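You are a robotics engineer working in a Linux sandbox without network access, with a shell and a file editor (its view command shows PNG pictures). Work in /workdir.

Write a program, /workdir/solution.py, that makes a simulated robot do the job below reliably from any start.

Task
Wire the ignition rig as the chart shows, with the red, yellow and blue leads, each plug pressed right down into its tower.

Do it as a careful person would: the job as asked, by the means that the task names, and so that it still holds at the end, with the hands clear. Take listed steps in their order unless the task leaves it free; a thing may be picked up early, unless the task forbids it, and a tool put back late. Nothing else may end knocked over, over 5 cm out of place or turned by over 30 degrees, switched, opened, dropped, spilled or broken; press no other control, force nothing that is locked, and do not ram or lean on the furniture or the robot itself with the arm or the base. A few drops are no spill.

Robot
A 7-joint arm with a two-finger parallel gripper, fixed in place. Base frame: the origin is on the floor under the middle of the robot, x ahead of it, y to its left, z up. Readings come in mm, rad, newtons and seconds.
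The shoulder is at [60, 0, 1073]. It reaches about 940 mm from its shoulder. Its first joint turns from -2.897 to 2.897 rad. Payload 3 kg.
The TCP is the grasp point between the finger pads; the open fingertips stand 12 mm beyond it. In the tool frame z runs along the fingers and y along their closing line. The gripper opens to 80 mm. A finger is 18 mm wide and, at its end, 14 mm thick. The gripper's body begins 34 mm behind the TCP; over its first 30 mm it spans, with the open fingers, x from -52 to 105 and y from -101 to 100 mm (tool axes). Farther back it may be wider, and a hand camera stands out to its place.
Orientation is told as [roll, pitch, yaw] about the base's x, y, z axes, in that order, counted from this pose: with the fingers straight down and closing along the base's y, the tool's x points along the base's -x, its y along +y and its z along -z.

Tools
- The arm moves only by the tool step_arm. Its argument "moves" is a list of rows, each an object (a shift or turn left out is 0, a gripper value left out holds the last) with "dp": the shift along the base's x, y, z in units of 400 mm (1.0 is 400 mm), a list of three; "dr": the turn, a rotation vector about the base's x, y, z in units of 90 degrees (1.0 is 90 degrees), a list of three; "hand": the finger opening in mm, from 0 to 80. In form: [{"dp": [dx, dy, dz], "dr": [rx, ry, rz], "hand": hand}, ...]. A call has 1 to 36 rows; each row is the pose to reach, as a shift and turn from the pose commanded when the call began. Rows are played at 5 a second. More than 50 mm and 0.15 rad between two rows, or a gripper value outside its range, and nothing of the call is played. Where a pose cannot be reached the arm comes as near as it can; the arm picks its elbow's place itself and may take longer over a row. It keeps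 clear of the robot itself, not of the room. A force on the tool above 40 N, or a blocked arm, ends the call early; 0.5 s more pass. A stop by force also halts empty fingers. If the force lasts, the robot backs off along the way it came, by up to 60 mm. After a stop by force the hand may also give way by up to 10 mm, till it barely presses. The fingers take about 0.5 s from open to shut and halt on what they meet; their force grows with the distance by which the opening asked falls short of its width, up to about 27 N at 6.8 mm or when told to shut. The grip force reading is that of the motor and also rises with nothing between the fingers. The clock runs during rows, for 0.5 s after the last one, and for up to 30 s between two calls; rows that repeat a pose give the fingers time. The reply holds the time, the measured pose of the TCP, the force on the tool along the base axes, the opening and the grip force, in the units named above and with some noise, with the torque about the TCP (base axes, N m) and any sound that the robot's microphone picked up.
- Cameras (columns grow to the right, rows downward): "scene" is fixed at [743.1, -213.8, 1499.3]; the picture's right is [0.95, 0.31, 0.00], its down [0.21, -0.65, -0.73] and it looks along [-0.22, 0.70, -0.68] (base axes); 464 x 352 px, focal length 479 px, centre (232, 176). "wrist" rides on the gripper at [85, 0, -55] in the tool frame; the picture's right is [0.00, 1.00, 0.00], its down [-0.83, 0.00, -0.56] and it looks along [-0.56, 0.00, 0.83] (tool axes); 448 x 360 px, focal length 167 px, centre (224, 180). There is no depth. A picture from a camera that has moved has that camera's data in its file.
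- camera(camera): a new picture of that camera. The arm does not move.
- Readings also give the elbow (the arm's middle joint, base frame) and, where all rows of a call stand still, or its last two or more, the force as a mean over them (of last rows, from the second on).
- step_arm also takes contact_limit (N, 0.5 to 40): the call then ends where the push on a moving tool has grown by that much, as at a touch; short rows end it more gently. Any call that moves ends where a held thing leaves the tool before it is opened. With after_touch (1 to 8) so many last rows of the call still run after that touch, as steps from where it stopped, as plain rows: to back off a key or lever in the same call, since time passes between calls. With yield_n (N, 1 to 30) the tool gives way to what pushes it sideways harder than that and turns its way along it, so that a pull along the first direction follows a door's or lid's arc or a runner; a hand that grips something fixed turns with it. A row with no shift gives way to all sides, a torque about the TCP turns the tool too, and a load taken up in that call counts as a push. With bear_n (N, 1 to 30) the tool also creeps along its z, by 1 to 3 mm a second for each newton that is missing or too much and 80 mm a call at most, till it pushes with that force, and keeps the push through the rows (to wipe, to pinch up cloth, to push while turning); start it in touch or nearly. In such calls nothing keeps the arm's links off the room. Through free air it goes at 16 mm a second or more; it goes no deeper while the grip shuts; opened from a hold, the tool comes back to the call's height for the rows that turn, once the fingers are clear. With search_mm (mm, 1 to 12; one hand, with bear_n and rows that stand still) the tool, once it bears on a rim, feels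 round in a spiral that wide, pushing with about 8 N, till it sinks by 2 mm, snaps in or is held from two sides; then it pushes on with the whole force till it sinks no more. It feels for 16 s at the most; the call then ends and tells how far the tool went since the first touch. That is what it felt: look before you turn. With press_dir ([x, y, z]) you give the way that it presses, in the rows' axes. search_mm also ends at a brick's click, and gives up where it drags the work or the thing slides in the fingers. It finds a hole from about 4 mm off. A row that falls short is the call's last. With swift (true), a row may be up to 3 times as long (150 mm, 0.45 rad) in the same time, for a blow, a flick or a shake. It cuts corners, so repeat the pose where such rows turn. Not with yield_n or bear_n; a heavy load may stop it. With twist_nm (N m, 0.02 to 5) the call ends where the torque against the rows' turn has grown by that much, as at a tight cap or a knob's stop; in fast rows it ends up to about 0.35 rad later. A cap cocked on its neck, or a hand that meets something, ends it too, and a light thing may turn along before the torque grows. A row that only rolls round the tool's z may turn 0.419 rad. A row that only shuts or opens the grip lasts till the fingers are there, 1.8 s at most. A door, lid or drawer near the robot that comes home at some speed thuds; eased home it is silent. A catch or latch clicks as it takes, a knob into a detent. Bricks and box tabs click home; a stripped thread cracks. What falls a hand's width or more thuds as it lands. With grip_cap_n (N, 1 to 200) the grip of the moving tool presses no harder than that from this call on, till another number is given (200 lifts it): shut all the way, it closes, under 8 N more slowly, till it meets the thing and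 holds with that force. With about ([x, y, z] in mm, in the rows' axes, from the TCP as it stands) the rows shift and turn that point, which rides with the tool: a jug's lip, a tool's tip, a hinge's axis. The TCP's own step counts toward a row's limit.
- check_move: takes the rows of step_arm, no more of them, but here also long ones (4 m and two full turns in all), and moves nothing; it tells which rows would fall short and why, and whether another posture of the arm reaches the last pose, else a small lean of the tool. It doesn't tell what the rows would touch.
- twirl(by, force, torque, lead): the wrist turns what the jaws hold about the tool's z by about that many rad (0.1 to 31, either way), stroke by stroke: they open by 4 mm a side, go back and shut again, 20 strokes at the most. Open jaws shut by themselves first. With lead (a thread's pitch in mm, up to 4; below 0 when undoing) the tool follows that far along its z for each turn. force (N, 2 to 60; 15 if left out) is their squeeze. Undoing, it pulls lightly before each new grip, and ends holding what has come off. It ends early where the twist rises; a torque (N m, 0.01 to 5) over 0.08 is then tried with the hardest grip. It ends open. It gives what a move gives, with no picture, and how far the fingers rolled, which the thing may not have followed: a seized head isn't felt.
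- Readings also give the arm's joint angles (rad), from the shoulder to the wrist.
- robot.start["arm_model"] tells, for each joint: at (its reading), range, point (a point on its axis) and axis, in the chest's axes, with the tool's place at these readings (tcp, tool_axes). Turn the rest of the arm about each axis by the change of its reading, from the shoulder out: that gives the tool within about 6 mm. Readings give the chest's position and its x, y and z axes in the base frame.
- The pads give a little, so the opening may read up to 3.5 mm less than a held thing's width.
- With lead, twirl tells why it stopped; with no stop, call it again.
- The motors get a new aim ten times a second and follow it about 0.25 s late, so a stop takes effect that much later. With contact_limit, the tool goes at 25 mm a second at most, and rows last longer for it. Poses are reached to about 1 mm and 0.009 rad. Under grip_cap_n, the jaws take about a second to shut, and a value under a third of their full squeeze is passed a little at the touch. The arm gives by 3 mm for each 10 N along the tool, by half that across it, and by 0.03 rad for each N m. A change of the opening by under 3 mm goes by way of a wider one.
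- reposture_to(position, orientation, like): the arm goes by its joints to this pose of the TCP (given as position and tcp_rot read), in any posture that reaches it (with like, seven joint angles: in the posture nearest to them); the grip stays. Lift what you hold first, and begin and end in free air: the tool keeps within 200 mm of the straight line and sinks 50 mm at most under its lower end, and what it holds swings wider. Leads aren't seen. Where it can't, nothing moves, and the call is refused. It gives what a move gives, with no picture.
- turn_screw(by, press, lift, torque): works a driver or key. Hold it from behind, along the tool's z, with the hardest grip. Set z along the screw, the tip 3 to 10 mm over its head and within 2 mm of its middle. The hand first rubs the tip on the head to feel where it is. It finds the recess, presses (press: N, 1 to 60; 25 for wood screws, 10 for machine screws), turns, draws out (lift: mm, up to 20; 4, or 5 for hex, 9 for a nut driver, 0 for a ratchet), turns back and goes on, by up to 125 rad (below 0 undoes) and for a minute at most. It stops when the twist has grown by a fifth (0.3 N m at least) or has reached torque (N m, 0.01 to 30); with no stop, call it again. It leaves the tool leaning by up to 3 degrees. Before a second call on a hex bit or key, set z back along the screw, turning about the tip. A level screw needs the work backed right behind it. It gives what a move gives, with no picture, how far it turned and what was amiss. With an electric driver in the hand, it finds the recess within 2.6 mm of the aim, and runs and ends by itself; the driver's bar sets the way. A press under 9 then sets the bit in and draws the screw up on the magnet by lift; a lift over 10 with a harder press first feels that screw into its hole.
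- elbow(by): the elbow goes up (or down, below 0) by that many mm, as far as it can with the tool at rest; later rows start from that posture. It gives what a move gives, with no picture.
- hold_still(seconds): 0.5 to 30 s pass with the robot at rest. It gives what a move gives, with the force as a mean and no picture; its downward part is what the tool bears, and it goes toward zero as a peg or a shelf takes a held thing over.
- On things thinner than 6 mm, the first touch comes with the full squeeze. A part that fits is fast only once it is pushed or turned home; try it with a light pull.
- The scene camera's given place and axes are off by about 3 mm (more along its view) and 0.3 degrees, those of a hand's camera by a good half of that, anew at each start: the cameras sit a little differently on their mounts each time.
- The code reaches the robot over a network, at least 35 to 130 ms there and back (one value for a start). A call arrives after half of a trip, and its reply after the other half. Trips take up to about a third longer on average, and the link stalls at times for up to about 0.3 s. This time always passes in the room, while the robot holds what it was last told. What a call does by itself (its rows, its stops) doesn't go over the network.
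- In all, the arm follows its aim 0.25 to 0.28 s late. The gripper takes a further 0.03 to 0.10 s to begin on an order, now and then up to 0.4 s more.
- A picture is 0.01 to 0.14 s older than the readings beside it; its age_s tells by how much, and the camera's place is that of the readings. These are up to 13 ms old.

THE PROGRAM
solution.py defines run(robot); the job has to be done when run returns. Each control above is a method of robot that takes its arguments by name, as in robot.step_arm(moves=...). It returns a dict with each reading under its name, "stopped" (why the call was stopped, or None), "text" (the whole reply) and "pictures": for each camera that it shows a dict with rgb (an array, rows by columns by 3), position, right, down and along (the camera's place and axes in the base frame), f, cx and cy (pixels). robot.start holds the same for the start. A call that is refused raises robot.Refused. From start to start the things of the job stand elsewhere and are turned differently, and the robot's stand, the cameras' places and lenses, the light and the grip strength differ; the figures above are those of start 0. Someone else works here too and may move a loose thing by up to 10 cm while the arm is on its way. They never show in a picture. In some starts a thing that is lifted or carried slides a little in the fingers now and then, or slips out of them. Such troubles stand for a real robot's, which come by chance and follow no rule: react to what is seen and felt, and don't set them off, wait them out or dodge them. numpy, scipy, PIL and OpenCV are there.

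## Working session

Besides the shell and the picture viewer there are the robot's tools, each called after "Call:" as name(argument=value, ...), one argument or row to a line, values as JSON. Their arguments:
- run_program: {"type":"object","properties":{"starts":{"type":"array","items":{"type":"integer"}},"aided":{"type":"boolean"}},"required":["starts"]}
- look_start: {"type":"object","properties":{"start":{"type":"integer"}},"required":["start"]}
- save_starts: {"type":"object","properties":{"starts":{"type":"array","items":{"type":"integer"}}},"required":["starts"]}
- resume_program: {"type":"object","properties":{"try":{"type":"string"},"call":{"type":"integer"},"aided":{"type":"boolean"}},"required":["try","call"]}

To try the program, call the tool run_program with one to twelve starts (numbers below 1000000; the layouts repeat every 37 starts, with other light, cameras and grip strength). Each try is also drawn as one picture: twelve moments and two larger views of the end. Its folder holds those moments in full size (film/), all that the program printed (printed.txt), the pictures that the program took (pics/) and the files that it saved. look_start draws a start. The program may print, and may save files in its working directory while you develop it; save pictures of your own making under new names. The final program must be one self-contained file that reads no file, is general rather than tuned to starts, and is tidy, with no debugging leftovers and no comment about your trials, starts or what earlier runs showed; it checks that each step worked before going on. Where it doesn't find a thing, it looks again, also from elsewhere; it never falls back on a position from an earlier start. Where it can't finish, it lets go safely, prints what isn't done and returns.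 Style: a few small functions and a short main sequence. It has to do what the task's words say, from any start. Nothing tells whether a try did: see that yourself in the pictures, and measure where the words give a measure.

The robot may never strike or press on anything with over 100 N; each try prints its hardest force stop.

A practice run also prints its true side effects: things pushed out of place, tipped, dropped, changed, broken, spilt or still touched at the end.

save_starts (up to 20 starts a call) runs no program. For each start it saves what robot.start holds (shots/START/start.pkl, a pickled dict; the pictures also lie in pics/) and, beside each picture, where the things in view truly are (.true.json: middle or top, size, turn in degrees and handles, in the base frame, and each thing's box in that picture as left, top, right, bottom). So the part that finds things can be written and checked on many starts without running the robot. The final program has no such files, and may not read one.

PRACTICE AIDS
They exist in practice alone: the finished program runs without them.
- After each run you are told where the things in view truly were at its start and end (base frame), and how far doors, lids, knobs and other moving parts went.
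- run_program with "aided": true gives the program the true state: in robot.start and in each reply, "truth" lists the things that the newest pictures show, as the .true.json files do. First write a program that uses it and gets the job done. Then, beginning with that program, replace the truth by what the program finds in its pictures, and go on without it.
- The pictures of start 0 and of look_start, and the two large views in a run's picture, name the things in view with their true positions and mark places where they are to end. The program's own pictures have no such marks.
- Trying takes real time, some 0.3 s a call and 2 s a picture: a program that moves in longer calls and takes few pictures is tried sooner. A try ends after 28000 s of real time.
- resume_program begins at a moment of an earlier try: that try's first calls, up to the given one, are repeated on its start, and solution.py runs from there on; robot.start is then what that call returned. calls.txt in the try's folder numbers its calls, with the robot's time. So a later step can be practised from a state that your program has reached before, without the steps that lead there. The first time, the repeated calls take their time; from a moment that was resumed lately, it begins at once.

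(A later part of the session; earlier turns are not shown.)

```bash
cd /workdir; cat src/a_head.py src/b_rig.py src/c_plug.py
```

```text
"""Wires the ignition rig: finds each plug with the hand camera and presses it into its tower.

Lengths are in mm and angles in degrees. A pose is a 4 x 4 matrix. The rig's frame has x along the
row of towers (coil to tester), y towards the chart and z = 0 at the towers' tops. A plug's frame
has its origin where the pin leaves the boot, z up the boot and x along the cable's outlet.
"""
import copy
from collections import namedtuple
from contextlib import suppress
from itertools import islice

import cv2
import numpy as np
from scipy import ndimage
from scipy.optimize import least_squares, minimize
from scipy.spatial import cKDTree
from scipy.spatial.transform import Rotation

TOWERS = {'coil': -112, 'distributor 1': -47, 'distributor centre': -16, 'distributor 2': 15,
          'tester 1': 82, 'tester 2': 122}
BOARD, BENCH = -100, -114
USUAL_TOWER_HEIGHT = 855
CHART_SLOPE = 63
BLOCKS = {f'block {x}': (x, y, -82) for x, y in ((-290, 10), (-214, 10), (-75, -90), (75, -90), (214, 10), (290, 10))}
HOLDERS = {name: np.array(top, float) for name, top in [*BLOCKS.items(), *((t, (x, 0, 0)) for t, x in TOWERS.items())]}

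# Solids of the rig and its board: (x, y, half length, half width, corner radius, top).
BOARD_SOLID = (0, -75, 360, 155, 0, BOARD)
SOLIDS = np.array(
    [(x, 0, 10, 10, 10, 0) for x in TOWERS.values()]
    + [(-112, 0, 26, 26, 26, -23), (-16, 0, 43, 43, 43, -20), (103, 0, 41, 32, 0, -20),
       (0, 0, 155, 55, 0, -94), (0, 0, 120, 67, 0, -90), (0, 0, 167, 32, 0, -90), BOARD_SOLID]
    + [(x, y, 11, 11, 0, top) for x, y, top in BLOCKS.values()],
    float)

SHOULDER = np.array([60., 0, 1073])
DOWN = np.diag([-1., 1, -1])


# ---------------------------------------------------------------- geometry

def turn(axis, degrees):
    """Rotation matrices about 'x', 'y' or 'z'."""
    return Rotation.from_rotvec(np.multiply.outer(np.radians(degrees), np.eye(3)['xyz'.index(axis)])).as_matrix()


def pose(place=(0, 0, 0), axes=np.eye(3)):
    place = np.asarray(place, float)
    result = np.zeros(np.broadcast_shapes(place.shape[:-1], axes.shape[:-2]) + (4, 4))
    result[..., :3, :3], result[..., :3, 3], result[..., 3, 3] = axes, place, 1
    return result


def apply(frame, points):
    """Points of a frame (or of each of many frames) in its parent's coordinates."""
    points = np.asarray(points, float)
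    shift = frame[..., :3, 3] if points.ndim == 1 else frame[..., None, :3, 3]
    return points @ np.swapaxes(frame[..., :3, :3], -1, -2) + shift


def grid(*axes):
    return np.stack(np.meshgrid(*axes, indexing='ij'), -1).reshape(-1, len(axes)).astype(float)


def ring(radius, count, z=0):
    a = np.arange(count) * 2 * np.pi / count
    return np.stack([radius * np.cos(a), radius * np.sin(a), np.full(count, float(z))], 1)


def wrap(degrees, middle=0):
    return (degrees - middle + 180) % 360 - 180 + middle


def bearing(vector):
    return np.degrees(np.arctan2(vector[..., 1], vector[..., 0]))


def lift(heights):
    return pose(np.multiply.outer(heights, (0, 0, 1)))


def project(picture, points):
    """Pixel columns, rows and depths of points given in the base frame."""
    axes = np.array([picture['right'], picture['down'], picture['along']])
    local = (points - picture['position']) @ axes.T
    depth = np.maximum(local[..., 2], 1)
    return (picture['cx'] - .5 + picture['f'] * local[..., 0] / depth,
            picture['cy'] - .5 + picture['f'] * local[..., 1] / depth, depth)


def sample(image, column, row, outside=0.):
    """The image's values between pixels."""
    return ndimage.map_coordinates(image, [row, column], order=1, cval=outside)


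# ---------------------------------------------------------------- finding the rig

def log_colours(rgb):
    """Redness, blueness and (weighted down) brightness: light and colour cast only shift them."""
    r, g, b = np.moveaxis(np.log(np.asarray(rgb, np.float32) + 8), -1, 0)
    return np.stack([r - g, b - g, .3 * g])


def rig_frames(guesses):
    return pose(guesses[..., :3], turn('z', guesses[..., 3]))


def rig_likeness(picture, guesses):
    """Correlation of the picture with the colours of the rig's parts, for guesses (x, y, z, yaw)."""
    maroon, cream, steel_blue, wood = (120, 58, 54), (190, 180, 155), (75, 92, 120), (175, 142, 98)
    parts = [(np.vstack([ring(33, 12, -20), ring(15, 6, -20)]) + (-16, 0, 0), maroon),
             (ring(11, 6, -20) + (-112, 0, 0), maroon),
             (grid([70, 86, 103, 120, 136], [-24, 24], [-20]), cream),
             (grid([-145, -75, 45], [-45, 45], [-94]), steel_blue),
             (grid(np.arange(-140, 141, 28), [-44], [-94]), steel_blue),
             (grid(np.arange(-180, 181, 60), [-190, -130, -76], [BOARD]), wood),
             (grid([-250, -185, 185, 250], [-30, 50], [BOARD]), wood)]
    points = np.vstack([p for p, _ in parts])
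    wanted = log_colours(np.vstack([np.tile(c, (len(p), 1)) for p, c in parts]))
    wanted -= wanted.mean(1, keepdims=True)
    column, row, _ = project(picture, apply(rig_frames(guesses), points))
    seen = np.stack([sample(plane, column, row) for plane in log_colours(picture['rgb'])], 1)
    seen -= seen.mean(2, keepdims=True)
    return (seen * wanted).sum((1, 2)) / np.linalg.norm(wanted) / (np.linalg.norm(seen, axis=(1, 2)) + .1)


def rig_roughly(picture):
    """The best guess (x, y, z, yaw) of the rig in one picture and its likeness."""
    places = grid(np.arange(-300, 950, 12), np.arange(-950, 950, 12), [USUAL_TOWER_HEIGHT])
    redness = cv2.GaussianBlur(log_colours(picture['rgb'])[0], (0, 0), 4)
    places = places[np.argsort(-sample(redness, *project(picture, places - (0, 0, 20))[:2], -1))[:250]]
    yaws = np.arange(0, 360, 6)
    guesses = np.array([[*(p + shift), yaw] for yaw, shift in zip(yaws, turn('z', yaws) @ (16, 0, 0)) for p in places])
    best = guesses[rig_likeness(picture, guesses).argmax()]
    guesses = best + grid(np.arange(-14, 15, 2), np.arange(-14, 15, 2), [0], np.arange(-6, 7))
    likeness = rig_likeness(picture, guesses)
    return guesses[likeness.argmax()], likeness.max()


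def shifted(picture, shift):
    """The picture with the hand camera's place corrected by a shift along the tool's axes."""
    return dict(picture, position=picture['position'] + picture['tool'][:3, :3] @ shift)


def socket_contrast(picture, shade, guesses):
    """How well the sockets' bright rims show where guesses (x, y, z, yaw) put them."""
    points = np.array([[ring(r, 12) + (x, 0, 0) for r in (2.6, 5, 7.4)] for x in TOWERS.values()])
    column, row, _ = project(picture, apply(rig_frames(guesses), points.reshape(-1, 3)))
    hole, rim, tower = np.moveaxis(sample(shade, column, row, np.nan).reshape(-1, *points.shape[:3]), 2, 0)
    return np.nan_to_num(np.clip(rim - hole, -.2, .6) + np.clip(rim - tower, -.2, .3)).mean((1, 2))


def best_of(guesses, score):
    return guesses[np.concatenate([score(part) for part in np.array_split(guesses, len(guesses) // 4000 + 1)]).argmax()]


def around(guess, *spans):
    return guess + grid(*[np.linspace(-half, half, count) for half, count in spans])


def rig_closer(pictures, guess):
    """A better (x, y, z, yaw) of the rig from its colours in several pictures."""
    for spans in (((36, 13), (36, 13), (0, 1), (12, 9)), ((6, 5), (6, 5), (0, 1), (2, 5))):
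        guess = best_of(around(guess, *spans), lambda g: sum(rig_likeness(p, g) for p in pictures))
    return guess


def rig_exactly(pictures, guess):
    """The rig's (x, y, z, yaw), the hand camera's shift on its mount and the sockets' contrast."""
    shades = [np.where(hand_mask(p), np.nan, np.log(p['rgb'][..., 1:].mean(-1) + 8)) for p in pictures]

    def contrast(guesses, shift=np.zeros(3)):
        return np.mean([socket_contrast(shifted(p, shift), s, guesses) for p, s in zip(pictures, shades)], 0)

    def fit_from(shift):
        found = np.r_[best_of(around(guess, (14, 15), (14, 15), (9, 7), (4.8, 9)), lambda g: contrast(g, shift)), shift]
        for size in (1.5, .5):
            simplex = np.vstack([found, found + size * np.eye(7)])
            found = minimize(lambda x: .001 * x[4:] @ x[4:] - contrast(x[None, :4], x[4:])[0], found,
                             method='Nelder-Mead', options=dict(initial_simplex=simplex, xatol=.03)).x
        return found[:4], found[4:], contrast(found[None, :4], found[4:])[0]

    return max(map(fit_from, np.vstack([(0, 0, 0), ring(3, 6)])), key=lambda fit: fit[2])


def chart_frames(rig, guesses):
    """Frames on the middle of the chart's lower edge, y up its face, for guesses (x, y, yaw)."""
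    place = np.stack([guesses[..., 0], guesses[..., 1], np.full(guesses.shape[:-1], BENCH)], -1)
    return rig @ pose(place, turn('z', guesses[..., 2]) @ turn('x', CHART_SLOPE))


def find_chart(pictures, rig):
    """The chart's (x, y, yaw) in the rig's frame: its white margin against what surrounds it."""
    def margin(inset):
        return np.vstack([grid(np.linspace(-190, 190, 12), [inset], [0]),
                          grid([inset - 210, 210 - inset], np.linspace(20, 220, 6), [0])])

    def contrast(guesses, inset):
        total = 0
        for picture in pictures:
            white = cv2.dilate(np.log(picture['rgb'].min(-1) + 8.), np.ones((3, 3)))
            white[hand_mask(picture)] = np.nan
            inner, outer = (sample(white, *project(picture, apply(chart_frames(rig, guesses), margin(d)))[:2], np.nan)
                            for d in (inset, -inset))
            total = total + np.nansum(np.clip(inner - outer, -.6, .6), 1)
        return total

    guess = best_of(grid(np.arange(-300, 301, 15), np.arange(60, 300, 12), np.arange(-36, 37, 4)),
                    lambda g: contrast(g, 16))
    return best_of(guess + grid(np.arange(-18, 19, 3), np.arange(-15, 16, 3), np.arange(-5, 6)),
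                   lambda g: contrast(g, 6))


def hand_mask(picture):
    """Pixels of a hand camera's picture that the hand itself covers."""
    mask = np.zeros(picture['rgb'].shape[:2], np.uint8)
    if 'tool' in picture:
        inner = picture['opening'] / 2
        parts = [grid([-18, 18], [-101, 101], [-36, -44])]
        for side in (-1, 1):
            parts += [grid([-10, 10], [inner - .5, inner + 14], [-9, 13]) * (1, side, 1),
                      np.vstack([grid([-10, 10], [inner + 2, inner + 15], [-8]),
                                 grid([-12, 12], [inner + 5, inner + 29], [-36])]) * (1, side, 1)]
        for part in parts:
            corners = np.stack(project(picture, apply(picture['tool'], part))[:2], 1)
            cv2.fillConvexPoly(mask, cv2.convexHull(np.round(corners).astype(np.int32)), 1)
        mask[int(project(picture, apply(picture['tool'], (18, 0, -34)))[1]):] = 1
    return mask > 0


# ---------------------------------------------------------------- finding the leads

COLOURS = ('red', 'yellow', 'blue')
BOOT_LENGTH, PIN_LENGTH, OUTLET_HEIGHT = 34, 14, 26
# Cylinders of a plug: (middle, axis, half length, radius).
BOOT = ((0, 0, 17), 2, 17, 8)
OUTLET = ((8.5, 0, OUTLET_HEIGHT), 0, 8.5, 5)
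CABLE_END = ((20, 0, OUTLET_HEIGHT), 0, 6, 3)
PIN = ((0, 0, -7), 2, 7, 4)
PLUG_POINTS = np.vstack([ring(8, 12, 0), ring(8, 12, BOOT_LENGTH), ring(2.5, 4, -PIN_LENGTH)])


def outline_gap(points, solid):
    """Horizontal distance from points (rig frame) to a solid's outline, below zero within it."""
    x, y, length, width, corner, _ = solid
    a, b = abs(points[..., 0] - x) - length + corner, abs(points[..., 1] - y) - width + corner
    return np.hypot(np.maximum(a, 0), np.maximum(b, 0)) + np.minimum(np.maximum(a, b), 0) - corner


def solid_gap(points, solid):
    """Distance from points (rig frame) to a solid, below zero within it."""
    side, above = outline_gap(points, solid), points[..., 2] - solid[5]
    return np.hypot(np.maximum(side, 0), np.maximum(above, 0)) + np.minimum(np.maximum(side, above), 0)


def relief():
    """Height of the solids over a 1 mm raster from (-400, -250) to (400, 100) of the rig's frame."""
    cells = grid(np.arange(-400, 401), np.arange(-250, 101))
    return np.max([np.where(outline_gap(cells, s) < .5, s[5], BENCH) for s in SOLIDS], 0).reshape(801, 351)


RELIEF = relief()


def pixel_rays(picture, column, row):
    x, y = (column + .5 - picture['cx']) / picture['f'], (row + .5 - picture['cy']) / picture['f']
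    rays = picture['along'] + x[..., None] * picture['right'] + y[..., None] * picture['down']
    return rays / np.linalg.norm(rays, axis=-1, keepdims=True)


def ground_seen(picture, rig):
    """For each pixel, the height (rig frame) at which its ray meets the rig, the board or the bench."""
    height, width = picture['rgb'].shape[:2]
    row, column = np.mgrid[.5:height:2, .5:width:2]
    rays, eye = pixel_rays(picture, column, row) @ rig[:3, :3], apply(np.linalg.inv(rig), picture['position'])
    slope = rays[..., :2] / np.minimum(rays[..., 2:], -.01)
    ground = np.full(row.shape, BENCH, np.float32)
    for z in np.arange(BENCH + 2, min(1, eye[2]), 2):
        cell = np.clip(eye[:2] + slope * (z - eye[2]) + (400.5, 250.5), 0, (800, 350)).astype(int)
        ground[RELIEF[cell[..., 0], cell[..., 1]] >= z] = z
    return cv2.resize(ground, (width, height), interpolation=cv2.INTER_NEAREST)


def white_balance(pictures, rig):
    """Gains that take out the colour cast, judged by the wood of the board."""
    wood = np.vstack([p['rgb'][(ground_seen(p, rig) == BOARD) & ~hand_mask(p) & (p['rgb'].max(-1) < 250)]
                      for p in pictures]) + 1.
    return np.array([1.18, 1, .71]) / np.median(wood / wood[:, 1:2], 0)


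def lead_masks(rgb, gains):
    """For each colour of lead, how much of each pixel it covers."""
    def square(size):
        return np.ones((size, size), np.uint8)

    smooth = cv2.GaussianBlur(rgb.astype(np.float32), (0, 0), .6)
    r, g, b = np.moveaxis(smooth * gains.astype(np.float32), -1, 0)
    yellowness = np.log((g + 3) / (b + 3)) - .8 * np.log((r + 3) / (g + 3))
    around = cv2.blur(cv2.morphologyEx(yellowness, cv2.MORPH_OPEN, square(41)), (15, 15))
    yellow = (yellowness > np.maximum(.43, around + .2)) & (r > .85 * g) & (r < 1.5 * g) & (g > 1.35 * b + 8)
    glare = (smooth[..., 1] > 246) & (smooth[..., 2] < 225) & (cv2.dilate(yellow.astype(np.uint8), square(11)) > 0)
    masks = {}
    for colour, core, level in (('red', r + 6 > 2.25 * (g + 6), r - 1.9 * g),
                                ('yellow', yellow | glare, np.where(glare, 40, 1.8 * g - .67 * r - 1.65 * b)),
                                ('blue', b + 6 > 1.8 * (r + 6), b - 1.55 * r)):
        core = cv2.morphologyEx(core.astype(np.uint8), cv2.MORPH_OPEN, square(2), anchor=(0, 0))
        core = np.roll(core, (1, 1), (0, 1))
        high = np.maximum(cv2.dilate(level, square(5)), 5)
        low = np.minimum(cv2.erode(level, square(5)), -.3 * high)
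        share = np.clip(((level - low) / (high - low) - .5) * 1.5 + .5, 0, 1)
        masks[colour] = np.maximum(share * cv2.dilate(core, square(5)), cv2.erode(core, square(3)))
    return masks


class View:
    """A picture with its leads marked, and with what hides things in it."""

    def __init__(self, picture, rig, gains):
        self.picture, self.rig = picture, rig
        self.cover = lead_masks(picture['rgb'], gains)
        self.ground = cv2.dilate(ground_seen(picture, rig), np.ones((3, 3))) + rig[2, 3]
        self.ground[hand_mask(picture)] = np.inf
        self.inside, self.screened = {}, {}
        for colour, cover in self.cover.items():
            mask = cv2.resize(cover, None, fx=3, fy=3) > .5
            inward, outward = (cv2.distanceTransform(m.astype(np.uint8), cv2.DIST_L2, 5) for m in (mask, ~mask))
            self.inside[colour] = np.where(mask, inward - .5, .5 - np.minimum(outward, 999))[1::3, 1::3] / 3
            others = np.max([c for name, c in self.cover.items() if name != colour], 0)
            self.screened[colour] = (cv2.dilate(others, np.ones((3, 3))) > .5) & (cover < .5)

    def depth_within(self, points, colours):
        """How far (mm) within each colour's outline the points appear; nan where they are hidden."""
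        column, row, depth = project(self.picture, points)
        height, width = self.ground.shape
        i, j = np.clip(row + .5, 0, height - 1).astype(int), np.clip(column + .5, 0, width - 1).astype(int)
        seen = (i > 0) & (j > 0) & (i < height - 1) & (j < width - 1) & (points[..., 2] > self.ground[i, j])
        scale = np.linalg.norm(points - self.picture['position'], axis=-1)
        scale = depth * np.sqrt(depth / scale) / self.picture['f']
        return np.array([np.where(seen & ~self.screened[c][i, j], self.inside[c][i, j] * scale, np.nan)
                         for c in colours], np.float32)


def carve(views, points, witnesses):
    """By colour, the points within a lead's outline in all views that show them, and how deep within."""
    least = np.full((len(COLOURS), len(points)), np.inf, np.float32)
    count = np.zeros(least.shape, int)
    for view in views:
        within = view.depth_within(points, COLOURS)
        least, count = np.fmin(least, within), count + np.isfinite(within)
        keep = (least > -1).any(0)
        points, least, count = points[keep], least[:, keep], count[:, keep]
    keep = (least > -1) & (count >= witnesses)
    return {colour: (points[k], depth[k]) for colour, k, depth in zip(COLOURS, keep, least)}


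def cylinder_cover(eye, rays, cylinder, blur):
    """How far rays from the eye (plug frame) are covered by one of the plug's cylinders."""
    middle, axis, half, radius = cylinder
    offset = np.asarray(middle) - eye
    depth = rays @ offset
    sine = np.sqrt(np.maximum(1 - rays[:, axis] ** 2, 1e-6))
    along = abs(offset[axis] - depth * rays[:, axis]) / sine
    across = np.sqrt(np.maximum(offset @ offset - depth ** 2 - along ** 2, 0))
    cos, sin = ring(1, 24)[:7, :2].T[..., None]
    gap = ((along - half * sine) * cos + across * sin - radius * np.sqrt(1 - (sine * cos) ** 2)).max(0)
    return .5 - .5 * np.tanh(gap / blur)


class Silhouettes:
    """The pixels around a plug in some views, to be matched by the plug's shape."""

    def __init__(self, views, colour, middle):
        self.parts, self.to_rig = [], np.linalg.inv(views[0].rig)
        for view in views:
            picture = view.picture
            column, row, depth = project(picture, middle)
            size = depth / picture['f']
            stride = 2 if size < .75 else 1
            rows, columns = np.mgrid[0:view.ground.shape[0]:stride, 0:view.ground.shape[1]:stride]
            near = (abs(rows - row) < 60 / size) & (abs(columns - column) < 60 / size)
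            rows, columns = rows[near], columns[near]
            rays, offset = pixel_rays(picture, columns, rows), middle - picture['position']
            keep = ((np.linalg.norm(np.cross(rays, offset), axis=1) < 32) & (view.ground[rows, columns] < middle[2])
                    & ~view.screened[colour][rows, columns])
            if keep.sum() > 50:
                seen, weight = view.cover[colour][rows, columns][keep], min(size * stride, 1.5) / 20
                self.parts.append((picture['position'], rays[keep], seen, size, weight))

    def drawn(self, plug):
        inverse = np.linalg.inv(plug)
        for place, rays, _, size, _ in self.parts:
            eye, rays = apply(inverse, place), rays @ plug[:3, :3]
            cover = np.max([cylinder_cover(eye, rays, c, .9 * size) for c in (BOOT, OUTLET, CABLE_END)], 0)
            yield cover * (1 - cylinder_cover(eye, rays, PIN, .9 * size)) if eye[2] < 0 else cover

    def misfit(self, plug):
        """Colour that the shape leaves over counts less than colour that it lacks: it may be cable."""
        wrong = [weight * (drawn - seen) * np.where(drawn > seen, 1, .7)
                 for drawn, (_, _, seen, _, weight) in zip(self.drawn(plug), self.parts)]
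        points = apply(self.to_rig @ plug, PLUG_POINTS)
        sunk = np.minimum(np.minimum(solid_gap(points, BOARD_SOLID), points[:, 2] - BENCH), 0)
        return np.concatenate(wrong + [.5 * sunk])

    def cost(self, plug):
        return (self.misfit(plug) ** 2).sum()

    def overlaps(self, plug):
        """Per view, the share of the shape that shows the plug's colour (nan if little of it is seen)."""
        return np.array([(drawn * seen).sum() / (drawn ** 2).sum() if drawn.sum() * weight ** 2 > .2 else np.nan
                         for drawn, (_, _, seen, _, weight) in zip(self.drawn(plug), self.parts)])

    def agreement(self, plug):
        overlaps = self.overlaps(plug)
        return np.nanmean(np.minimum(overlaps, 1)) if np.isfinite(overlaps).any() else 0

    def fit(self, plug, stiffness=.002, rounds=15):
        """The plug's pose that matches best near the given one."""
        def moved(x):
            return plug @ pose((0, 0, 17)) @ pose(x[:3], Rotation.from_rotvec(x[3:] / 20).as_matrix()) @ pose((0, 0, -17))

        return moved(least_squares(lambda x: np.r_[self.misfit(moved(x)), stiffness * x], np.zeros(6),
                                   max_nfev=rounds, diff_step=1e-3, x_scale=2, ftol=3e-3).x)


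def boot_guesses(views, colour, places):
    """A few distinct poses of a boot, its middle at one of the places, that fit into the colour's outlines."""
    k = np.arange(120) + .5
    axes = turn('z', k * 137.508) @ turn('y', np.degrees(np.arccos(1 - k / 120)))
    boots = (pose(places)[:, None] @ pose(axes=axes) @ pose((0, 0, -17))).reshape(-1, 4, 4)
    points = apply(boots, [(0, 0, z) for z in (6, 13, 21, 28)])
    lack = np.array([np.clip(7.5 - view.depth_within(points, [colour])[0], 0, 7) for view in views])
    guesses = []
    for boot in boots[np.argsort(np.nan_to_num(lack, nan=1.5).sum((0, 2)))[:400]]:
        if len(guesses) < 3 and all(abs(boot[:3, 2] @ g[:3, 2]) < .87 for g in guesses):
            guesses.append(boot)
    return guesses


def middle_of(plug):
    return apply(plug, (0, 0, BOOT_LENGTH / 2))


def fit_plug(pixels, boots):
    """The best fit near any of the boots, trying either end as the top and the outlet all round."""
    spins = pose(axes=turn('z', np.arange(0, 360, 24)))
    flip = pose((0, 0, BOOT_LENGTH), turn('x', 180))
    for rounds in (6, 15):
        groups = [boot @ end @ spins for boot in boots for end in (np.eye(4), flip)]
        starts = sorted((min(group, key=pixels.cost) for group in groups), key=pixels.cost)[:3]
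        boots = [min((pixels.fit(start, rounds=rounds) for start in starts), key=pixels.cost)]
    return boots[0]


def find_plugs(views, colour, points, depths, count):
    """Up to count plugs among the carved points of a lead: its thick places that match a plug's shape."""
    points, depths = points[depths > 3.5], depths[depths > 3.5]
    found = []
    for _ in range(count + 2):
        if len(found) == count or depths.max(initial=0) < 4.5:
            break
        distance = np.linalg.norm(points - points[depths.argmax()], axis=1)
        near = np.flatnonzero(distance < 20)
        places = points[near[np.argsort(-depths[near])[:30]]]
        pixels = Silhouettes(views, colour, places.mean(0))
        places = (places[:, None] + grid([-1, 1], [-1, 1], [0])).reshape(-1, 3)
        plug = fit_plug(pixels, boot_guesses(views, colour, places))
        note('cand', colour, plug, pixels.overlaps(plug).round(2), depths.max().round(1))  #DBG
        if pixels.agreement(plug) > .85:
            found.append(plug)
        keep = (distance > 12) & (np.linalg.norm(points - middle_of(plug), axis=1) > 22)
        points, depths = points[keep], depths[keep]
    return found
```

```bash
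cd /workdir; cat src/d_arm.py src/e_world.py src/f_plan.py
```

```text
# ---------------------------------------------------------------- the arm

class Trouble(Exception):
    """A step did not work out."""


def split(axes):
    """A tool's orientation as a lean (rotation vector) after a yaw about the vertical."""
    z = axes[..., :, 2]
    across = np.cross((0, 0, -1), z)
    size = np.linalg.norm(across, axis=-1, keepdims=True)
    lean = across / np.maximum(size, 1e-9) * np.arctan2(size, -z[..., 2:])
    return lean, bearing((Rotation.from_rotvec(-lean).as_matrix() @ axes @ DOWN)[..., :, 0])


def wrist_yaw(tool):
    """The tool's yaw, unwrapped so that it can be interpolated within the last joint's range."""
    return wrap(split(tool[..., :3, :3])[1], bearing(apply(tool, (0, 0, -207)) - SHOULDER) + 45)


def strain(tool):
    """Zero where the arm reaches a pose with ease, above one where it can't."""
    flange = apply(tool, (0, 0, -207)) - SHOULDER
    along = (flange * tool[..., :3, 2]).sum(-1)
    stretch = np.hypot(np.sqrt((flange ** 2).sum(-1) - along ** 2) - 88, along)
    twist = abs(wrist_yaw(tool) - bearing(flange) - 45)
    return np.maximum.reduce([(stretch - 680) / 32, (300 - stretch) / 50, (twist - 130) / 25, 0 * twist])


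def between(start, end, step):
    """Poses from start (left out) to end, at most step mm and step / 3 rad per 100 apart."""
    ends = np.array([[*t[:3, 3], *split(t[:3, :3])[0], wrist_yaw(t)] for t in (start, end)])
    change = ends[1] - ends[0]
    angle = np.linalg.norm(change[3:6]) + np.radians(abs(change[6]))
    count = int(max(np.linalg.norm(change[:3]) / step, angle / min(.13, step * .006))) + 1
    rows = np.linspace(*ends, count + 1)[1:]
    return list(pose(rows[:, :3], Rotation.from_rotvec(rows[:, 3:6]).as_matrix() @ turn('z', rows[:, 6]) @ DOWN))


def at_height(tool, height):
    """The tool's pose raised to at least this height."""
    return lift(max(0, height - tool[2, 3])) @ tool


def within_reach(tool):
    """The tool's pose, drawn in towards the shoulder as far as the arm needs."""
    inward = (SHOULDER - tool[:3, 3]) * (1, 1, 0)
    tools = pose(np.outer(np.linspace(0, .4, 25), inward)) @ tool
    return tools[np.maximum(strain(tools), .1).argmin()]


class Arm:
    """Moves the tool through absolute poses and keeps the newest readings."""

    def __init__(self, robot):
        self.robot, self.reading = robot, robot.start
        self.aim = self.tool
        self.camera_shift = np.zeros(3)
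        self.heard = []

    @property
    def tool(self):
        axes = Rotation.from_euler('xyz', self.reading['tcp_rot']).as_matrix() @ DOWN
        return pose(self.reading['position'], axes)

    def has_heard(self, sound):
        """Whether the sound came since this was last asked."""
        heard = any(sound in line for line in self.heard)
        self.heard = [line for line in self.heard if sound not in line]
        return heard

    def rows(self, poses):
        """The poses as shifts and turns from the aim; the turns run on smoothly past half a circle."""
        rows, last = [], np.zeros(3)
        for tool in poses:
            short = Rotation.from_matrix(tool[:3, :3] @ self.aim[:3, :3].T).as_rotvec() / (np.pi / 2)
            long = short * (1 - 4 / max(np.linalg.norm(short), 1e-9))
            last = min(short, long, key=lambda way: np.linalg.norm(way - last))
            rows.append({'dp': ((tool[:3, 3] - self.aim[:3, 3]) / 400).tolist(), 'dr': last.tolist()})
        return rows

    def route(self, goals, step):
        poses = [self.aim]
        for goal in goals:
            poses += between(poses[-1], goal, step)
        return poses[1:]

    def play(self, poses, hand=None, **options):
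        """One call of step_arm; true if it ran to its end."""
        rows = [row if hand is None else dict(row, hand=hand) for row in self.rows(poses)]
        self.reading = self.robot.step_arm(moves=rows, **options)
        self.heard += [line for line in self.reading['text'].splitlines() if line.startswith('heard')]
        astray = np.linalg.norm(self.tool[:3, 3] - poses[-1][:3, 3]) > 5
        self.aim = self.tool if self.reading['stopped'] or astray else poses[-1]
        return not self.reading['stopped']

    def move(self, *goals, step=30, **options):
        poses = self.route(goals, step)
        return all(self.play(poses[i:i + 36], **options) for i in range(0, len(poses), 36))

    def set_fingers(self, opening):
        self.aim = self.tool
        self.play([self.aim] * 2, hand=opening)
        self.aim = self.tool

    def unwind(self):
        """Brings the arm back into its plain posture, with the tool high in free air."""
        azimuth = np.radians(bearing(self.tool[:3, 3] - SHOULDER))
        joints = [azimuth, .3, 0, 1.8, 0, 1.2, azimuth - np.radians(wrist_yaw(self.tool))]
        with suppress(self.robot.Refused):
            self.reading = self.robot.reposture_to(position=list(self.reading['position']),
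                                                   orientation=list(self.reading['tcp_rot']), like=joints)
        self.aim = self.tool

    def reaches(self, *goals):
        """Whether the arm can go through these poses."""
        poses = self.route(goals, 40)
        poses = [poses[i] for i in np.unique(np.linspace(0, len(poses) - 1, 36).round().astype(int))]
        with suppress(self.robot.Refused):
            answer = self.robot.check_move(moves=self.rows(poses))
            note('check', answer['text'][-200:]) if 'would fall short: row' in answer['text'] else None  #DBG
            return 'would fall short: row' not in answer['text']
        return False

    def picture(self):
        picture = self.robot.camera(camera='wrist')['pictures']['wrist']
        return shifted(dict(picture, tool=self.tool, opening=self.reading['gripper_width']), self.camera_shift)


# ---------------------------------------------------------------- the workplace

CAMERA = np.array([85., 0, -55])
WORK_AREA = (-490, -300), (490, 220)


def finger_points(opening):
    finger = np.vstack([grid([-9, 0, 9], opening / 2 + np.array([0, 7, 14 + max(0, -4 - z) * .4]), [z])
                        for z in (12, 4, -4, -13, -22)])
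    return np.vstack([finger, finger * (1, -1, 1)])


# Points on the hand and the wrist (tool frame), with some room to spare.
HAND_POINTS = np.vstack([grid([-23, -8, 8, 23], np.linspace(-102, 102, 18), [-31]),
                         grid([-30, 30], np.linspace(-105, 105, 15), [-46, -62, -78, -95]),
                         grid([-40, -56], [-20, 0, 20], [-38, -62, -86]),
                         grid([55, 80, 95, 110], [-16, 16], [-84]), grid([78, 94, 110], [-16, 0, 16], [-46, -62]),
                         grid([-30, 45], [-92], [-105, -145]),
                         *[ring(60, 12, z) for z in (-125, -180, -240)]])

# A plug in a tower; it is final once it is right down and its cable is out of the way.
Seated = namedtuple('Seated', 'colour plug final')


class World:
    """What is known of the rig, the chart and the leads."""

    def __init__(self, rig):
        self.rig, self.chart, self.gains = rig, None, None
        self.leads = {colour: np.zeros((0, 3)) for colour in COLOURS}
        self.seated = {}
        self.failed_picks = []
        self.chance = np.random.default_rng(0)

    def without(self, tower):
        """The same world with this tower empty."""
        world = copy.copy(self)
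        world.seated = {name: seated for name, seated in self.seated.items() if name != tower}
        return world

    def local(self, points):
        return apply(np.linalg.inv(self.rig), points)

    def socket(self, holder, outlet=0):
        """The pose of a plug pressed into a tower or a block, its outlet turned so in the rig's frame."""
        return self.rig @ pose(HOLDERS[holder], turn('z', outlet))

    def outlet(self, plug):
        return bearing(plug[:3, 0] @ self.rig[:3, :3])

    def is_stuck_in(self, plug):
        """Whether the plug's pin is in a tower or in a holder block."""
        return self.clearance(apply(plug, (0, 0, -7))) < -1.5

    def solids(self):
        plugs = [(*self.local(apply(plug, (x, 0, 0)))[:2], r, r, r, top) for _, plug, _ in self.seated.values()
                 for x, r, top in ((0, 8, BOOT_LENGTH), (12, 5, OUTLET_HEIGHT + 5))]
        return np.vstack([SOLIDS, np.reshape(plugs, (-1, 6))]).astype(np.float32)

    def clearance(self, points):
        """Distance from points to the nearest rigid thing."""
        local = self.local(points).astype(np.float32)
        least = local[..., 2] - BENCH
        for solid in self.solids():
            least = np.minimum(least, solid_gap(local, solid))
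        if self.chart is not None:
            beyond = abs(apply(np.linalg.inv(self.chart), points) - (0, 148, -100)) - (210, 150, 100)
            least = np.minimum(least, np.linalg.norm(np.maximum(beyond, 0), axis=-1) - 8)
        return least

    def room(self, tools, points):
        """The least clearance of these points of the tool, for each pose."""
        return self.clearance(apply(tools, points)).min(-1)

    def free_for_hand(self, tools, spare):
        """Whether the open hand keeps that far from everything, leads included."""
        return ((self.room(tools, np.vstack([HAND_POINTS, finger_points(80)])) > spare)
                & ~np.any(crowding(tools, 80, self.lead_points(), spare - 8), 0))

    def lead_points(self, but=None):
        return np.vstack([points for colour, points in self.leads.items() if colour != but])

    def trace_leads(self, views, target, reach, witnesses=3):
        """Renews the leads' points within reach of the target; gives them with their depths, by colour."""
        middle = self.local(target)[:2]
        low, high = np.maximum(middle - reach, WORK_AREA[0]), np.minimum(middle + reach, WORK_AREA[1])
        points = grid(np.arange(low[0], high[0], 3.5), np.arange(low[1], high[1], 3.5), np.arange(BENCH + 3, 100, 3.5))
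        carved = carve(views, apply(self.rig, points).astype(np.float32), witnesses)
        for colour, (points, depths) in carved.items():
            free = self.clearance(points) > 1
            carved[colour] = points[free], depths[free]
            elsewhere = abs(self.local(self.leads[colour])[:, :2] - middle).max(1) > reach
            self.leads[colour] = np.vstack([self.leads[colour][elsewhere], points[free & (depths > .5)]])
        return carved


def crowding(tools, opening, points, spare=0):
    """How many of the points lie in the way of the fingers, and of the hand, coming in along the tool's z."""
    stride = len(points) // 1200 + 1
    x, y, z = np.moveaxis(apply(np.linalg.inv(tools).astype(np.float32), points[::stride].astype(np.float32)), -1, 0)
    y, z = abs(y) - spare, z - spare
    fingers = (abs(x) < 10 + spare) & (y < opening / 2 + 15) & (z < 13) & (z > -34)
    hand = ((abs(x) < 22 + spare) & (y < 101) & (z < -33)) | ((abs(x - 27) < 80 + spare) & (y < 18) & (z < -42))
    return stride * fingers.sum(-1), stride * hand.sum(-1)


def way_over(world, start, goal):
    """Corners of a way for the empty hand, over whatever stands between two poses."""
    low = min(start[2, 3], goal[2, 3])
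    for height in np.arange(low, max(low, world.rig[2, 3] + 150) + 30, 30):
        corners = at_height(start, height), at_height(goal, height)
        if world.free_for_hand(np.array(between(*corners, 20)), 20).all():
            break
    return [*corners, goal]


def travel(arm, world, goal, hand=80):
    up, over, _ = way_over(world, arm.aim, goal)
    if not (arm.move(up) and arm.move(over, over, goal, goal, goal, hand=hand)):
        raise Trouble('the hand met something on its way')


def withdraw(arm, world):
    """Takes the open hand high up before the rig, and unwinds the arm there if it has drifted."""
    place = apply(world.rig, (0, -130, 240))
    travel(arm, world, within_reach(pose(place, turn('z', bearing(place - SHOULDER) + 30) @ DOWN)))
    note('joints', np.round(arm.reading['joint angles'], 1))  #DBG
    if abs(arm.reading['joint angles'][2]) > .5:
        arm.unwind()
        note('unwound', np.round(arm.reading['joint angles'], 1))  #DBG


def viewpoints(world, target, count, nearest, lowest, slant=30):
    """Tool poses from which the hand camera sees the target from well spread directions."""
    yaw, lean, distance = grid(np.arange(-96, 193, 24), [0, 15, 30], nearest + np.arange(0, 180, 20)).T
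    axes = turn('z', bearing(target - SHOULDER)) @ turn('y', -lean) @ turn('z', yaw) @ DOWN
    sight = axes @ turn('y', -slant)[:, 2]
    tools = pose(target - sight * distance[:, None] - axes @ CAMERA, axes)
    usable = (strain(tools) < .6) & (world.local(tools[:, :3, 3])[:, 2] > lowest) & world.free_for_hand(tools, 22)
    blocked = world.clearance(target - sight[:, None] * np.arange(25, 150, 8)[:, None]).min(1) < 8
    merit = np.where(usable, -.2 * distance - .3 * lean - 60 * blocked - .03 * abs(yaw - 30), -np.inf)
    chosen, apart = [], np.full(len(tools), 55.)
    while len(chosen) < count and np.isfinite(merit).any():
        best = (merit + apart).argmax()
        chosen.append(tools[best])
        apart = np.minimum(apart, np.degrees(np.arccos(np.minimum(sight @ sight[best], 1))))
        merit[apart < 8] = -np.inf
    return chosen


def look_at(arm, world, target, *arguments):
    """Pictures of the target from its viewpoints, visited in one sweep of the wrist."""
    tools = sorted(viewpoints(world, target, *arguments), key=wrist_yaw)
    if tools and abs(wrist_yaw(tools[-1]) - wrist_yaw(arm.aim)) < abs(wrist_yaw(tools[0]) - wrist_yaw(arm.aim)):
        tools.reverse()
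    pictures = []
    for tool in tools:
        travel(arm, world, tool)
        pictures.append(arm.picture())
    return pictures


def find_rig(arm):
    """Finds the rig, the chart and roughly the leads, and calibrates the hand camera on the sockets."""
    scene = arm.robot.camera(camera='scene')['pictures']['scene']
    guess, likeness = rig_roughly(scene)
    world = World(rig_frames(guess))
    pictures = []
    for x in sorted((-170, 170), key=lambda x: np.linalg.norm(apply(world.rig, (x, 0, 0)) - arm.aim[:3, 3])):
        pictures += look_at(arm, world, apply(world.rig, (x, -20, BOARD)), 1, 330, 170, 22)
    guess = rig_closer(pictures + [scene], guess)
    world.rig = rig_frames(guess)
    world.chart = chart_frames(world.rig, find_chart(pictures + [scene], world.rig))
    close = look_at(arm, world, world.rig[:3, 3], 4, 135, 55, 18)
    guess, arm.camera_shift, contrast = rig_exactly(close, guess)
    note('rig', guess.round(1), arm.camera_shift.round(1), round(likeness, 2), round(contrast, 2))  #DBG
    world.rig = rig_frames(guess)
    world.gains = white_balance(pictures + close, world.rig)
    views = [View(shifted(p, arm.camera_shift), world.rig, world.gains) for p in pictures + close]
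    world.trace_leads(views, world.rig[:3, 3], 500, 2)
    return world


def survey(arm, world, target, count, nearest, lowest):
    return [View(p, world.rig, world.gains) for p in look_at(arm, world, target, count, nearest, lowest)]


# ---------------------------------------------------------------- choosing a grip

PICK_OPENING, RELEASE_OPENING = 27, 23
APPROACH = 45


def good_grips(first_spin):
    """Tool poses (plug frame) that hold the boot well and keep off the outlet, and what speaks against each."""
    height, spin, lean, back = grid([5, 7, 9, 12, 17, 22, 26], first_spin + np.arange(0, 360, 15),
                                    np.arange(-60, 106, 15), [0, 4, 7, 9]).T
    grips = lift(height) @ pose(axes=turn('z', spin) @ turn('y', lean) @ DOWN) @ lift(-back)
    x, _, z = apply(np.linalg.inv(grips), grid([0], [0], np.arange(BOOT_LENGTH))).T
    held = ((abs(x) < 9) & (abs(z - 1) < 10)).sum(0)
    outlet = np.vstack([ring(r, 12, s) for s, r in ((9, 6), (13, 6), (17, 6), (23, 4), (30, 4))])
    x, y, z = apply(np.linalg.inv(grips), outlet[:, ::-1] + (0, 0, OUTLET_HEIGHT)).T
    pinched = ((abs(x) < 10) & (abs(y) > 8) & (z < 13)).any(0)
    beside = ((abs(x) < 12) & (abs(y) > 6.5) & (z < 15)).any(0)
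    cost = (.25 * (20 - held) + (lean / 45) ** 2 + 1.5 * beside + .035 * back ** 2 + .06 * abs(height - 20)
            + .5 * (1 - np.cos(np.radians(spin))) + 2 * (z.min(0) < -24))
    usable = (held >= 13) & ~pinched
    return grips[usable], cost[usable]


def shortfall(room, wanted, least):
    """A cost that rises from 0 at the wanted room to 4 at the least that will do."""
    return np.where(room < least, np.inf, 4 * np.clip((wanted - room) / (wanted - least), 0, 1) ** 2)


def pose_costs(world, tools, opening, cables, weight):
    """What speaks against poses of the tool: too little room, or cables in the way."""
    fingers, hand = crowding(tools, opening, cables)
    return (shortfall(world.room(tools, finger_points(opening)), 4, .3) + weight * (fingers + .4 * hand)
            + shortfall(world.room(tools, HAND_POINTS), 10, 2))


def reach_costs(tools):
    lean = np.degrees(np.arccos(np.clip(-tools[..., 2, 2], -1, 1)))
    return shortfall(-strain(tools), 0, -1) + (lean / 50) ** 2


def alike(tools, other):
    """Whether poses lie within 25 mm and 25 degrees of another."""
    return ((np.linalg.norm(tools[..., :3, 3] - other[:3, 3], axis=-1) < 25)
            & ((tools[..., :3, :3] * other[:3, :3]).sum((-1, -2)) > 1 + 2 * np.cos(np.radians(25))))


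def picks(world, plug):
    """Ways to pick up a plug: grips, the tool's poses and their costs."""
    lying = abs(plug[2, 2]) < .7
    grips, cost = good_grips((bearing(plug[2]) + 7.5) % 15 - 7.5 if lying else 0)
    index, roll = grid(np.arange(len(grips)), [0] if world.is_stuck_in(plug) else [0, -10, 10]).T
    grips, cost = grips[index.astype(int)], cost[index.astype(int)]
    tools = plug @ grips @ pose(axes=turn('x', roll))
    cost += .3 * abs(roll) + reach_costs(tools) + sum(8 * alike(tools, failed) for failed in world.failed_picks)
    cables = apply(np.linalg.inv(plug), world.lead_points())
    own = np.linalg.norm(cables - np.clip(cables, 0, (0, 0, BOOT_LENGTH)), axis=1) < 13
    own |= np.linalg.norm(cables - (14, 0, OUTLET_HEIGHT), axis=1) < 9
    cables = apply(plug, cables[~own & (np.linalg.norm(cables, axis=1) < 180)])
    usable = np.isfinite(cost) & (tools[:, 2, 2] < -.45)
    cost[usable] += pose_costs(world, tools[usable], PICK_OPENING, cables, .4)
    usable &= np.isfinite(cost)
    return grips[usable], tools[usable], cost[usable]


# ---------------------------------------------------------------- choosing what to do

# A plug that is to go from the board, a block or a tower (source) to a holder. The cable runs towards
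# end (rig frame); with hang, the lead is first lifted till it hangs, and its other plug is landed there.
Job = namedtuple('Job', 'surcharge colour plug source holder end hang')
Plan = namedtuple('Plan', 'cost job grip pick socket')


def hindrance(world, colour, tower, outlets):
    """How much a cable that leaves a tower in these directions will be in the way of the plugs still to come."""
    free = [HOLDERS[name] - HOLDERS[tower] for name in TOWERS if name != tower and name not in world.seated]
    if not free:
        return 0 * outlets
    cable = (turn('z', outlets) @ (1, 0, 0))[..., None, None, :] * np.arange(15, 80, 5)[:, None, None]
    gap = np.linalg.norm(cable - free, axis=-1).min((-1, -2))
    for name, other in world.seated.items():
        if name != tower and other.colour == colour and other.final:
            gap = np.where(wrap(outlets) * world.outlet(other.plug) < 0, 0, gap)
    return 2 * shortfall(gap, 28, 17)


def tower_costs(world, job, outlets, turns):
    """The cable should leave sideways, on the side where it lies, and not be twisted on the way.

    At an outer tower a hindering cable can be put right afterwards.
    """
    start, goal = world.local(middle_of(job.plug)), HOLDERS[job.holder]
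    side = 1 if job.end[1] > -25 else -1
    far = job.end + (0, 60 * side, 0)
    wanted = 90 * side + np.clip(wrap(bearing(far - goal) - 90 * side), -25, 25)
    cost = (wrap(outlets - wanted) / 55) ** 2 + hindrance(world, job.colour, job.holder, outlets)
    if not job.source and 'distributor' not in job.holder:
        cost = np.minimum(cost, 9)
    lead = world.local(np.vstack([world.leads[job.colour], apply(job.plug, (20, 0, OUTLET_HEIGHT))]))
    near = bearing(lead[np.linalg.norm(lead - start, axis=1) < 70].mean(0) - start)
    bend = wrap(outlets - turns - near) + wrap(near - bearing(far - start))
    swing = wrap(bearing(far - goal) - bearing(far - start))
    return cost + (np.maximum(abs(bend + turns - swing) - 90, 0) / 80) ** 2


def block_costs(world, job, outlets, turns):
    """The lead should keep its shape, turning as a whole about its other end."""
    if job.hang is not None:
        return (wrap(outlets - job.hang) / 30) ** 2
    swing = wrap(bearing(job.end - HOLDERS[job.holder]) - bearing(job.end - world.local(middle_of(job.plug))))
    return ((turns - swing) / 45) ** 2


def plans(world, job):
    """Distinct ways to do a job, about the best first."""
    world = world.without(job.source)
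    grips, tools, pick_costs = picks(world, job.plug)
    if not len(grips):
        return
    outlets = np.arange(0, 360, 10.)
    sockets = world.socket(job.holder, outlets)
    places = (sockets @ grips[:, None]).reshape(-1, 4, 4)
    turns = wrist_yaw(places).reshape(len(grips), -1) - wrist_yaw(tools)[:, None]
    cost = pick_costs[:, None] + (tower_costs if job.holder in TOWERS else block_costs)(world, job, outlets, turns)
    cost = job.surcharge + cost.ravel() + reach_costs(places)
    order = np.argsort(cost)[:np.isfinite(cost).sum()]
    cables = world.lead_points(but=job.colour)
    cables = cables[(np.linalg.norm(cables - sockets[0, :3, 3], axis=1) < 180) & (cables[:, 2] > sockets[0, 2, 3] - 30)]
    given = []
    for part in np.split(order, range(1500, len(order), 1500))[:8]:
        total = cost[part] + pose_costs(world, lift(6) @ places[part], RELEASE_OPENING, cables, .04)
        total += shortfall(world.room(places[part], HAND_POINTS), 6, 0)
        total += 2 * (world.room(places[part], finger_points(16)) < .5)
        for k in np.argsort(total)[:np.isfinite(total).sum()]:
            i, j = divmod(part[k], len(outlets))
            if not any(alike(tools[i], pick) and alike(places[part[k]], place) for pick, place in given):
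                given.append((tools[i], places[part[k]]))
                yield Plan(total[k], job, grips[i], tools[i], sockets[j])


def span(start, end):
    return np.linalg.norm((np.asarray(end) - start)[..., :2], axis=-1)


def free_spot(world, colour, near):
    """A place on the board (rig frame), close to the given one, with little around it."""
    spots = grid(np.arange(-290, 291, 15), np.arange(-150, -70, 15), [BOARD + 15])
    others = world.local(world.lead_points(but=colour))
    things = np.vstack([others[others[:, 2] < -40], *BLOCKS.values(), grid(np.arange(-160, 161, 20), [-60], [BOARD])])
    room = cKDTree(things[:, :2]).query(spots[:, :2])[0]
    return spots[(np.minimum(room, 90) - .35 * span(spots, near)).argmax()]


def usable_blocks(world, colour, towers):
    """The free blocks from which a lead reaches both its towers, and what speaks against each."""
    others = world.local(world.lead_points(but=colour))
    for block in BLOCKS:
        reach = max(span(HOLDERS[block], HOLDERS[tower]) for tower in towers)
        if reach < 280 and (np.linalg.norm(others - HOLDERS[block] - (0, 0, 15), axis=1) < 20).sum() < 15:
            yield block, (max(reach - 215, 0) / 30) ** 2


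def parking_jobs(world, job, towers):
    """Ways to stand a plug in a block while the lead's other plug stays where it is."""
    start = world.local(middle_of(job.plug))
    for block, cost in usable_blocks(world, job.colour, towers):
        goal = HOLDERS[block]
        swing = wrap(bearing(job.end - goal) - bearing(job.end - start))
        cost += ((span(goal, job.end) - span(start, job.end)) / 50) ** 2 + (swing / 70) ** 2 + (span(start, goal) / 120) ** 2
        if 45 < span(goal, job.end) < 270 and cost < 15:
            yield job._replace(surcharge=job.surcharge + cost, holder=block)


def hanging_jobs(world, job, towers):
    """Ways to lift a lead by one plug, land the other on free board, and stand the first in a block."""
    bend = world.outlet(job.plug) - bearing(job.end - world.local(middle_of(job.plug)))
    for block, cost in usable_blocks(world, job.colour, towers):
        goal = HOLDERS[block]
        spot = free_spot(world, job.colour, (np.sign(goal[0]) * 240, -115, 0) + world.chance.uniform(-30, 30, 3))
        outlet = bearing(spot - goal) + bend + world.chance.uniform(-60, 60)
        cost += abs(spot[0] - np.mean([TOWERS[tower] for tower in towers])) / 40
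        yield job._replace(surcharge=job.surcharge + cost, holder=block, end=spot, hang=outlet)


def jobs(world, colour, towers, loose, patience):
    """What could be done next for a lead.

    A loose plug topples when the other is lifted, so one of them is first parked in a block. A plug that
    lies too flat for the crowded distributor is stood upright in the lead's outer tower on its way there.
    """
    inner, outer = sorted(towers, key=lambda tower: 'distributor' not in tower)
    ends = [(None, plug) for plug in loose] + [(t, world.seated[t].plug) for t in towers if t in world.seated]
    for source, plug in ends:
        held_in, other = next((end for end in ends if end[1] is not plug), (None, None))
        lead = np.vstack([world.leads[colour], plug[:3, 3]])
        end = lead[span(plug[:3, 3], lead).argmax()] if other is None else apply(other, (80 * bool(held_in), 0, 0))
        job = Job(0, colour, plug, source, inner, world.local(end), None)
        stuck = bool(source) or world.is_stuck_in(plug)
        if held_in:
            if not source or not world.seated[source].final:
                yield job._replace(holder=outer if held_in == inner else inner)
            if held_in == outer and not stuck:
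                yield from parking_jobs(world, job._replace(surcharge=4), towers)
        elif other is not None and world.is_stuck_in(other):
            yield job._replace(surcharge=patience * (source == inner))
            if not source:
                yield job._replace(surcharge=8, holder=outer)
        else:
            yield from hanging_jobs(world, job._replace(surcharge=patience), towers)
            if not stuck:
                yield from parking_jobs(world, job, towers)
                yield job._replace(surcharge=20, holder=outer)
            if source != inner and not (stuck and not source):
                yield job._replace(surcharge=16)
```

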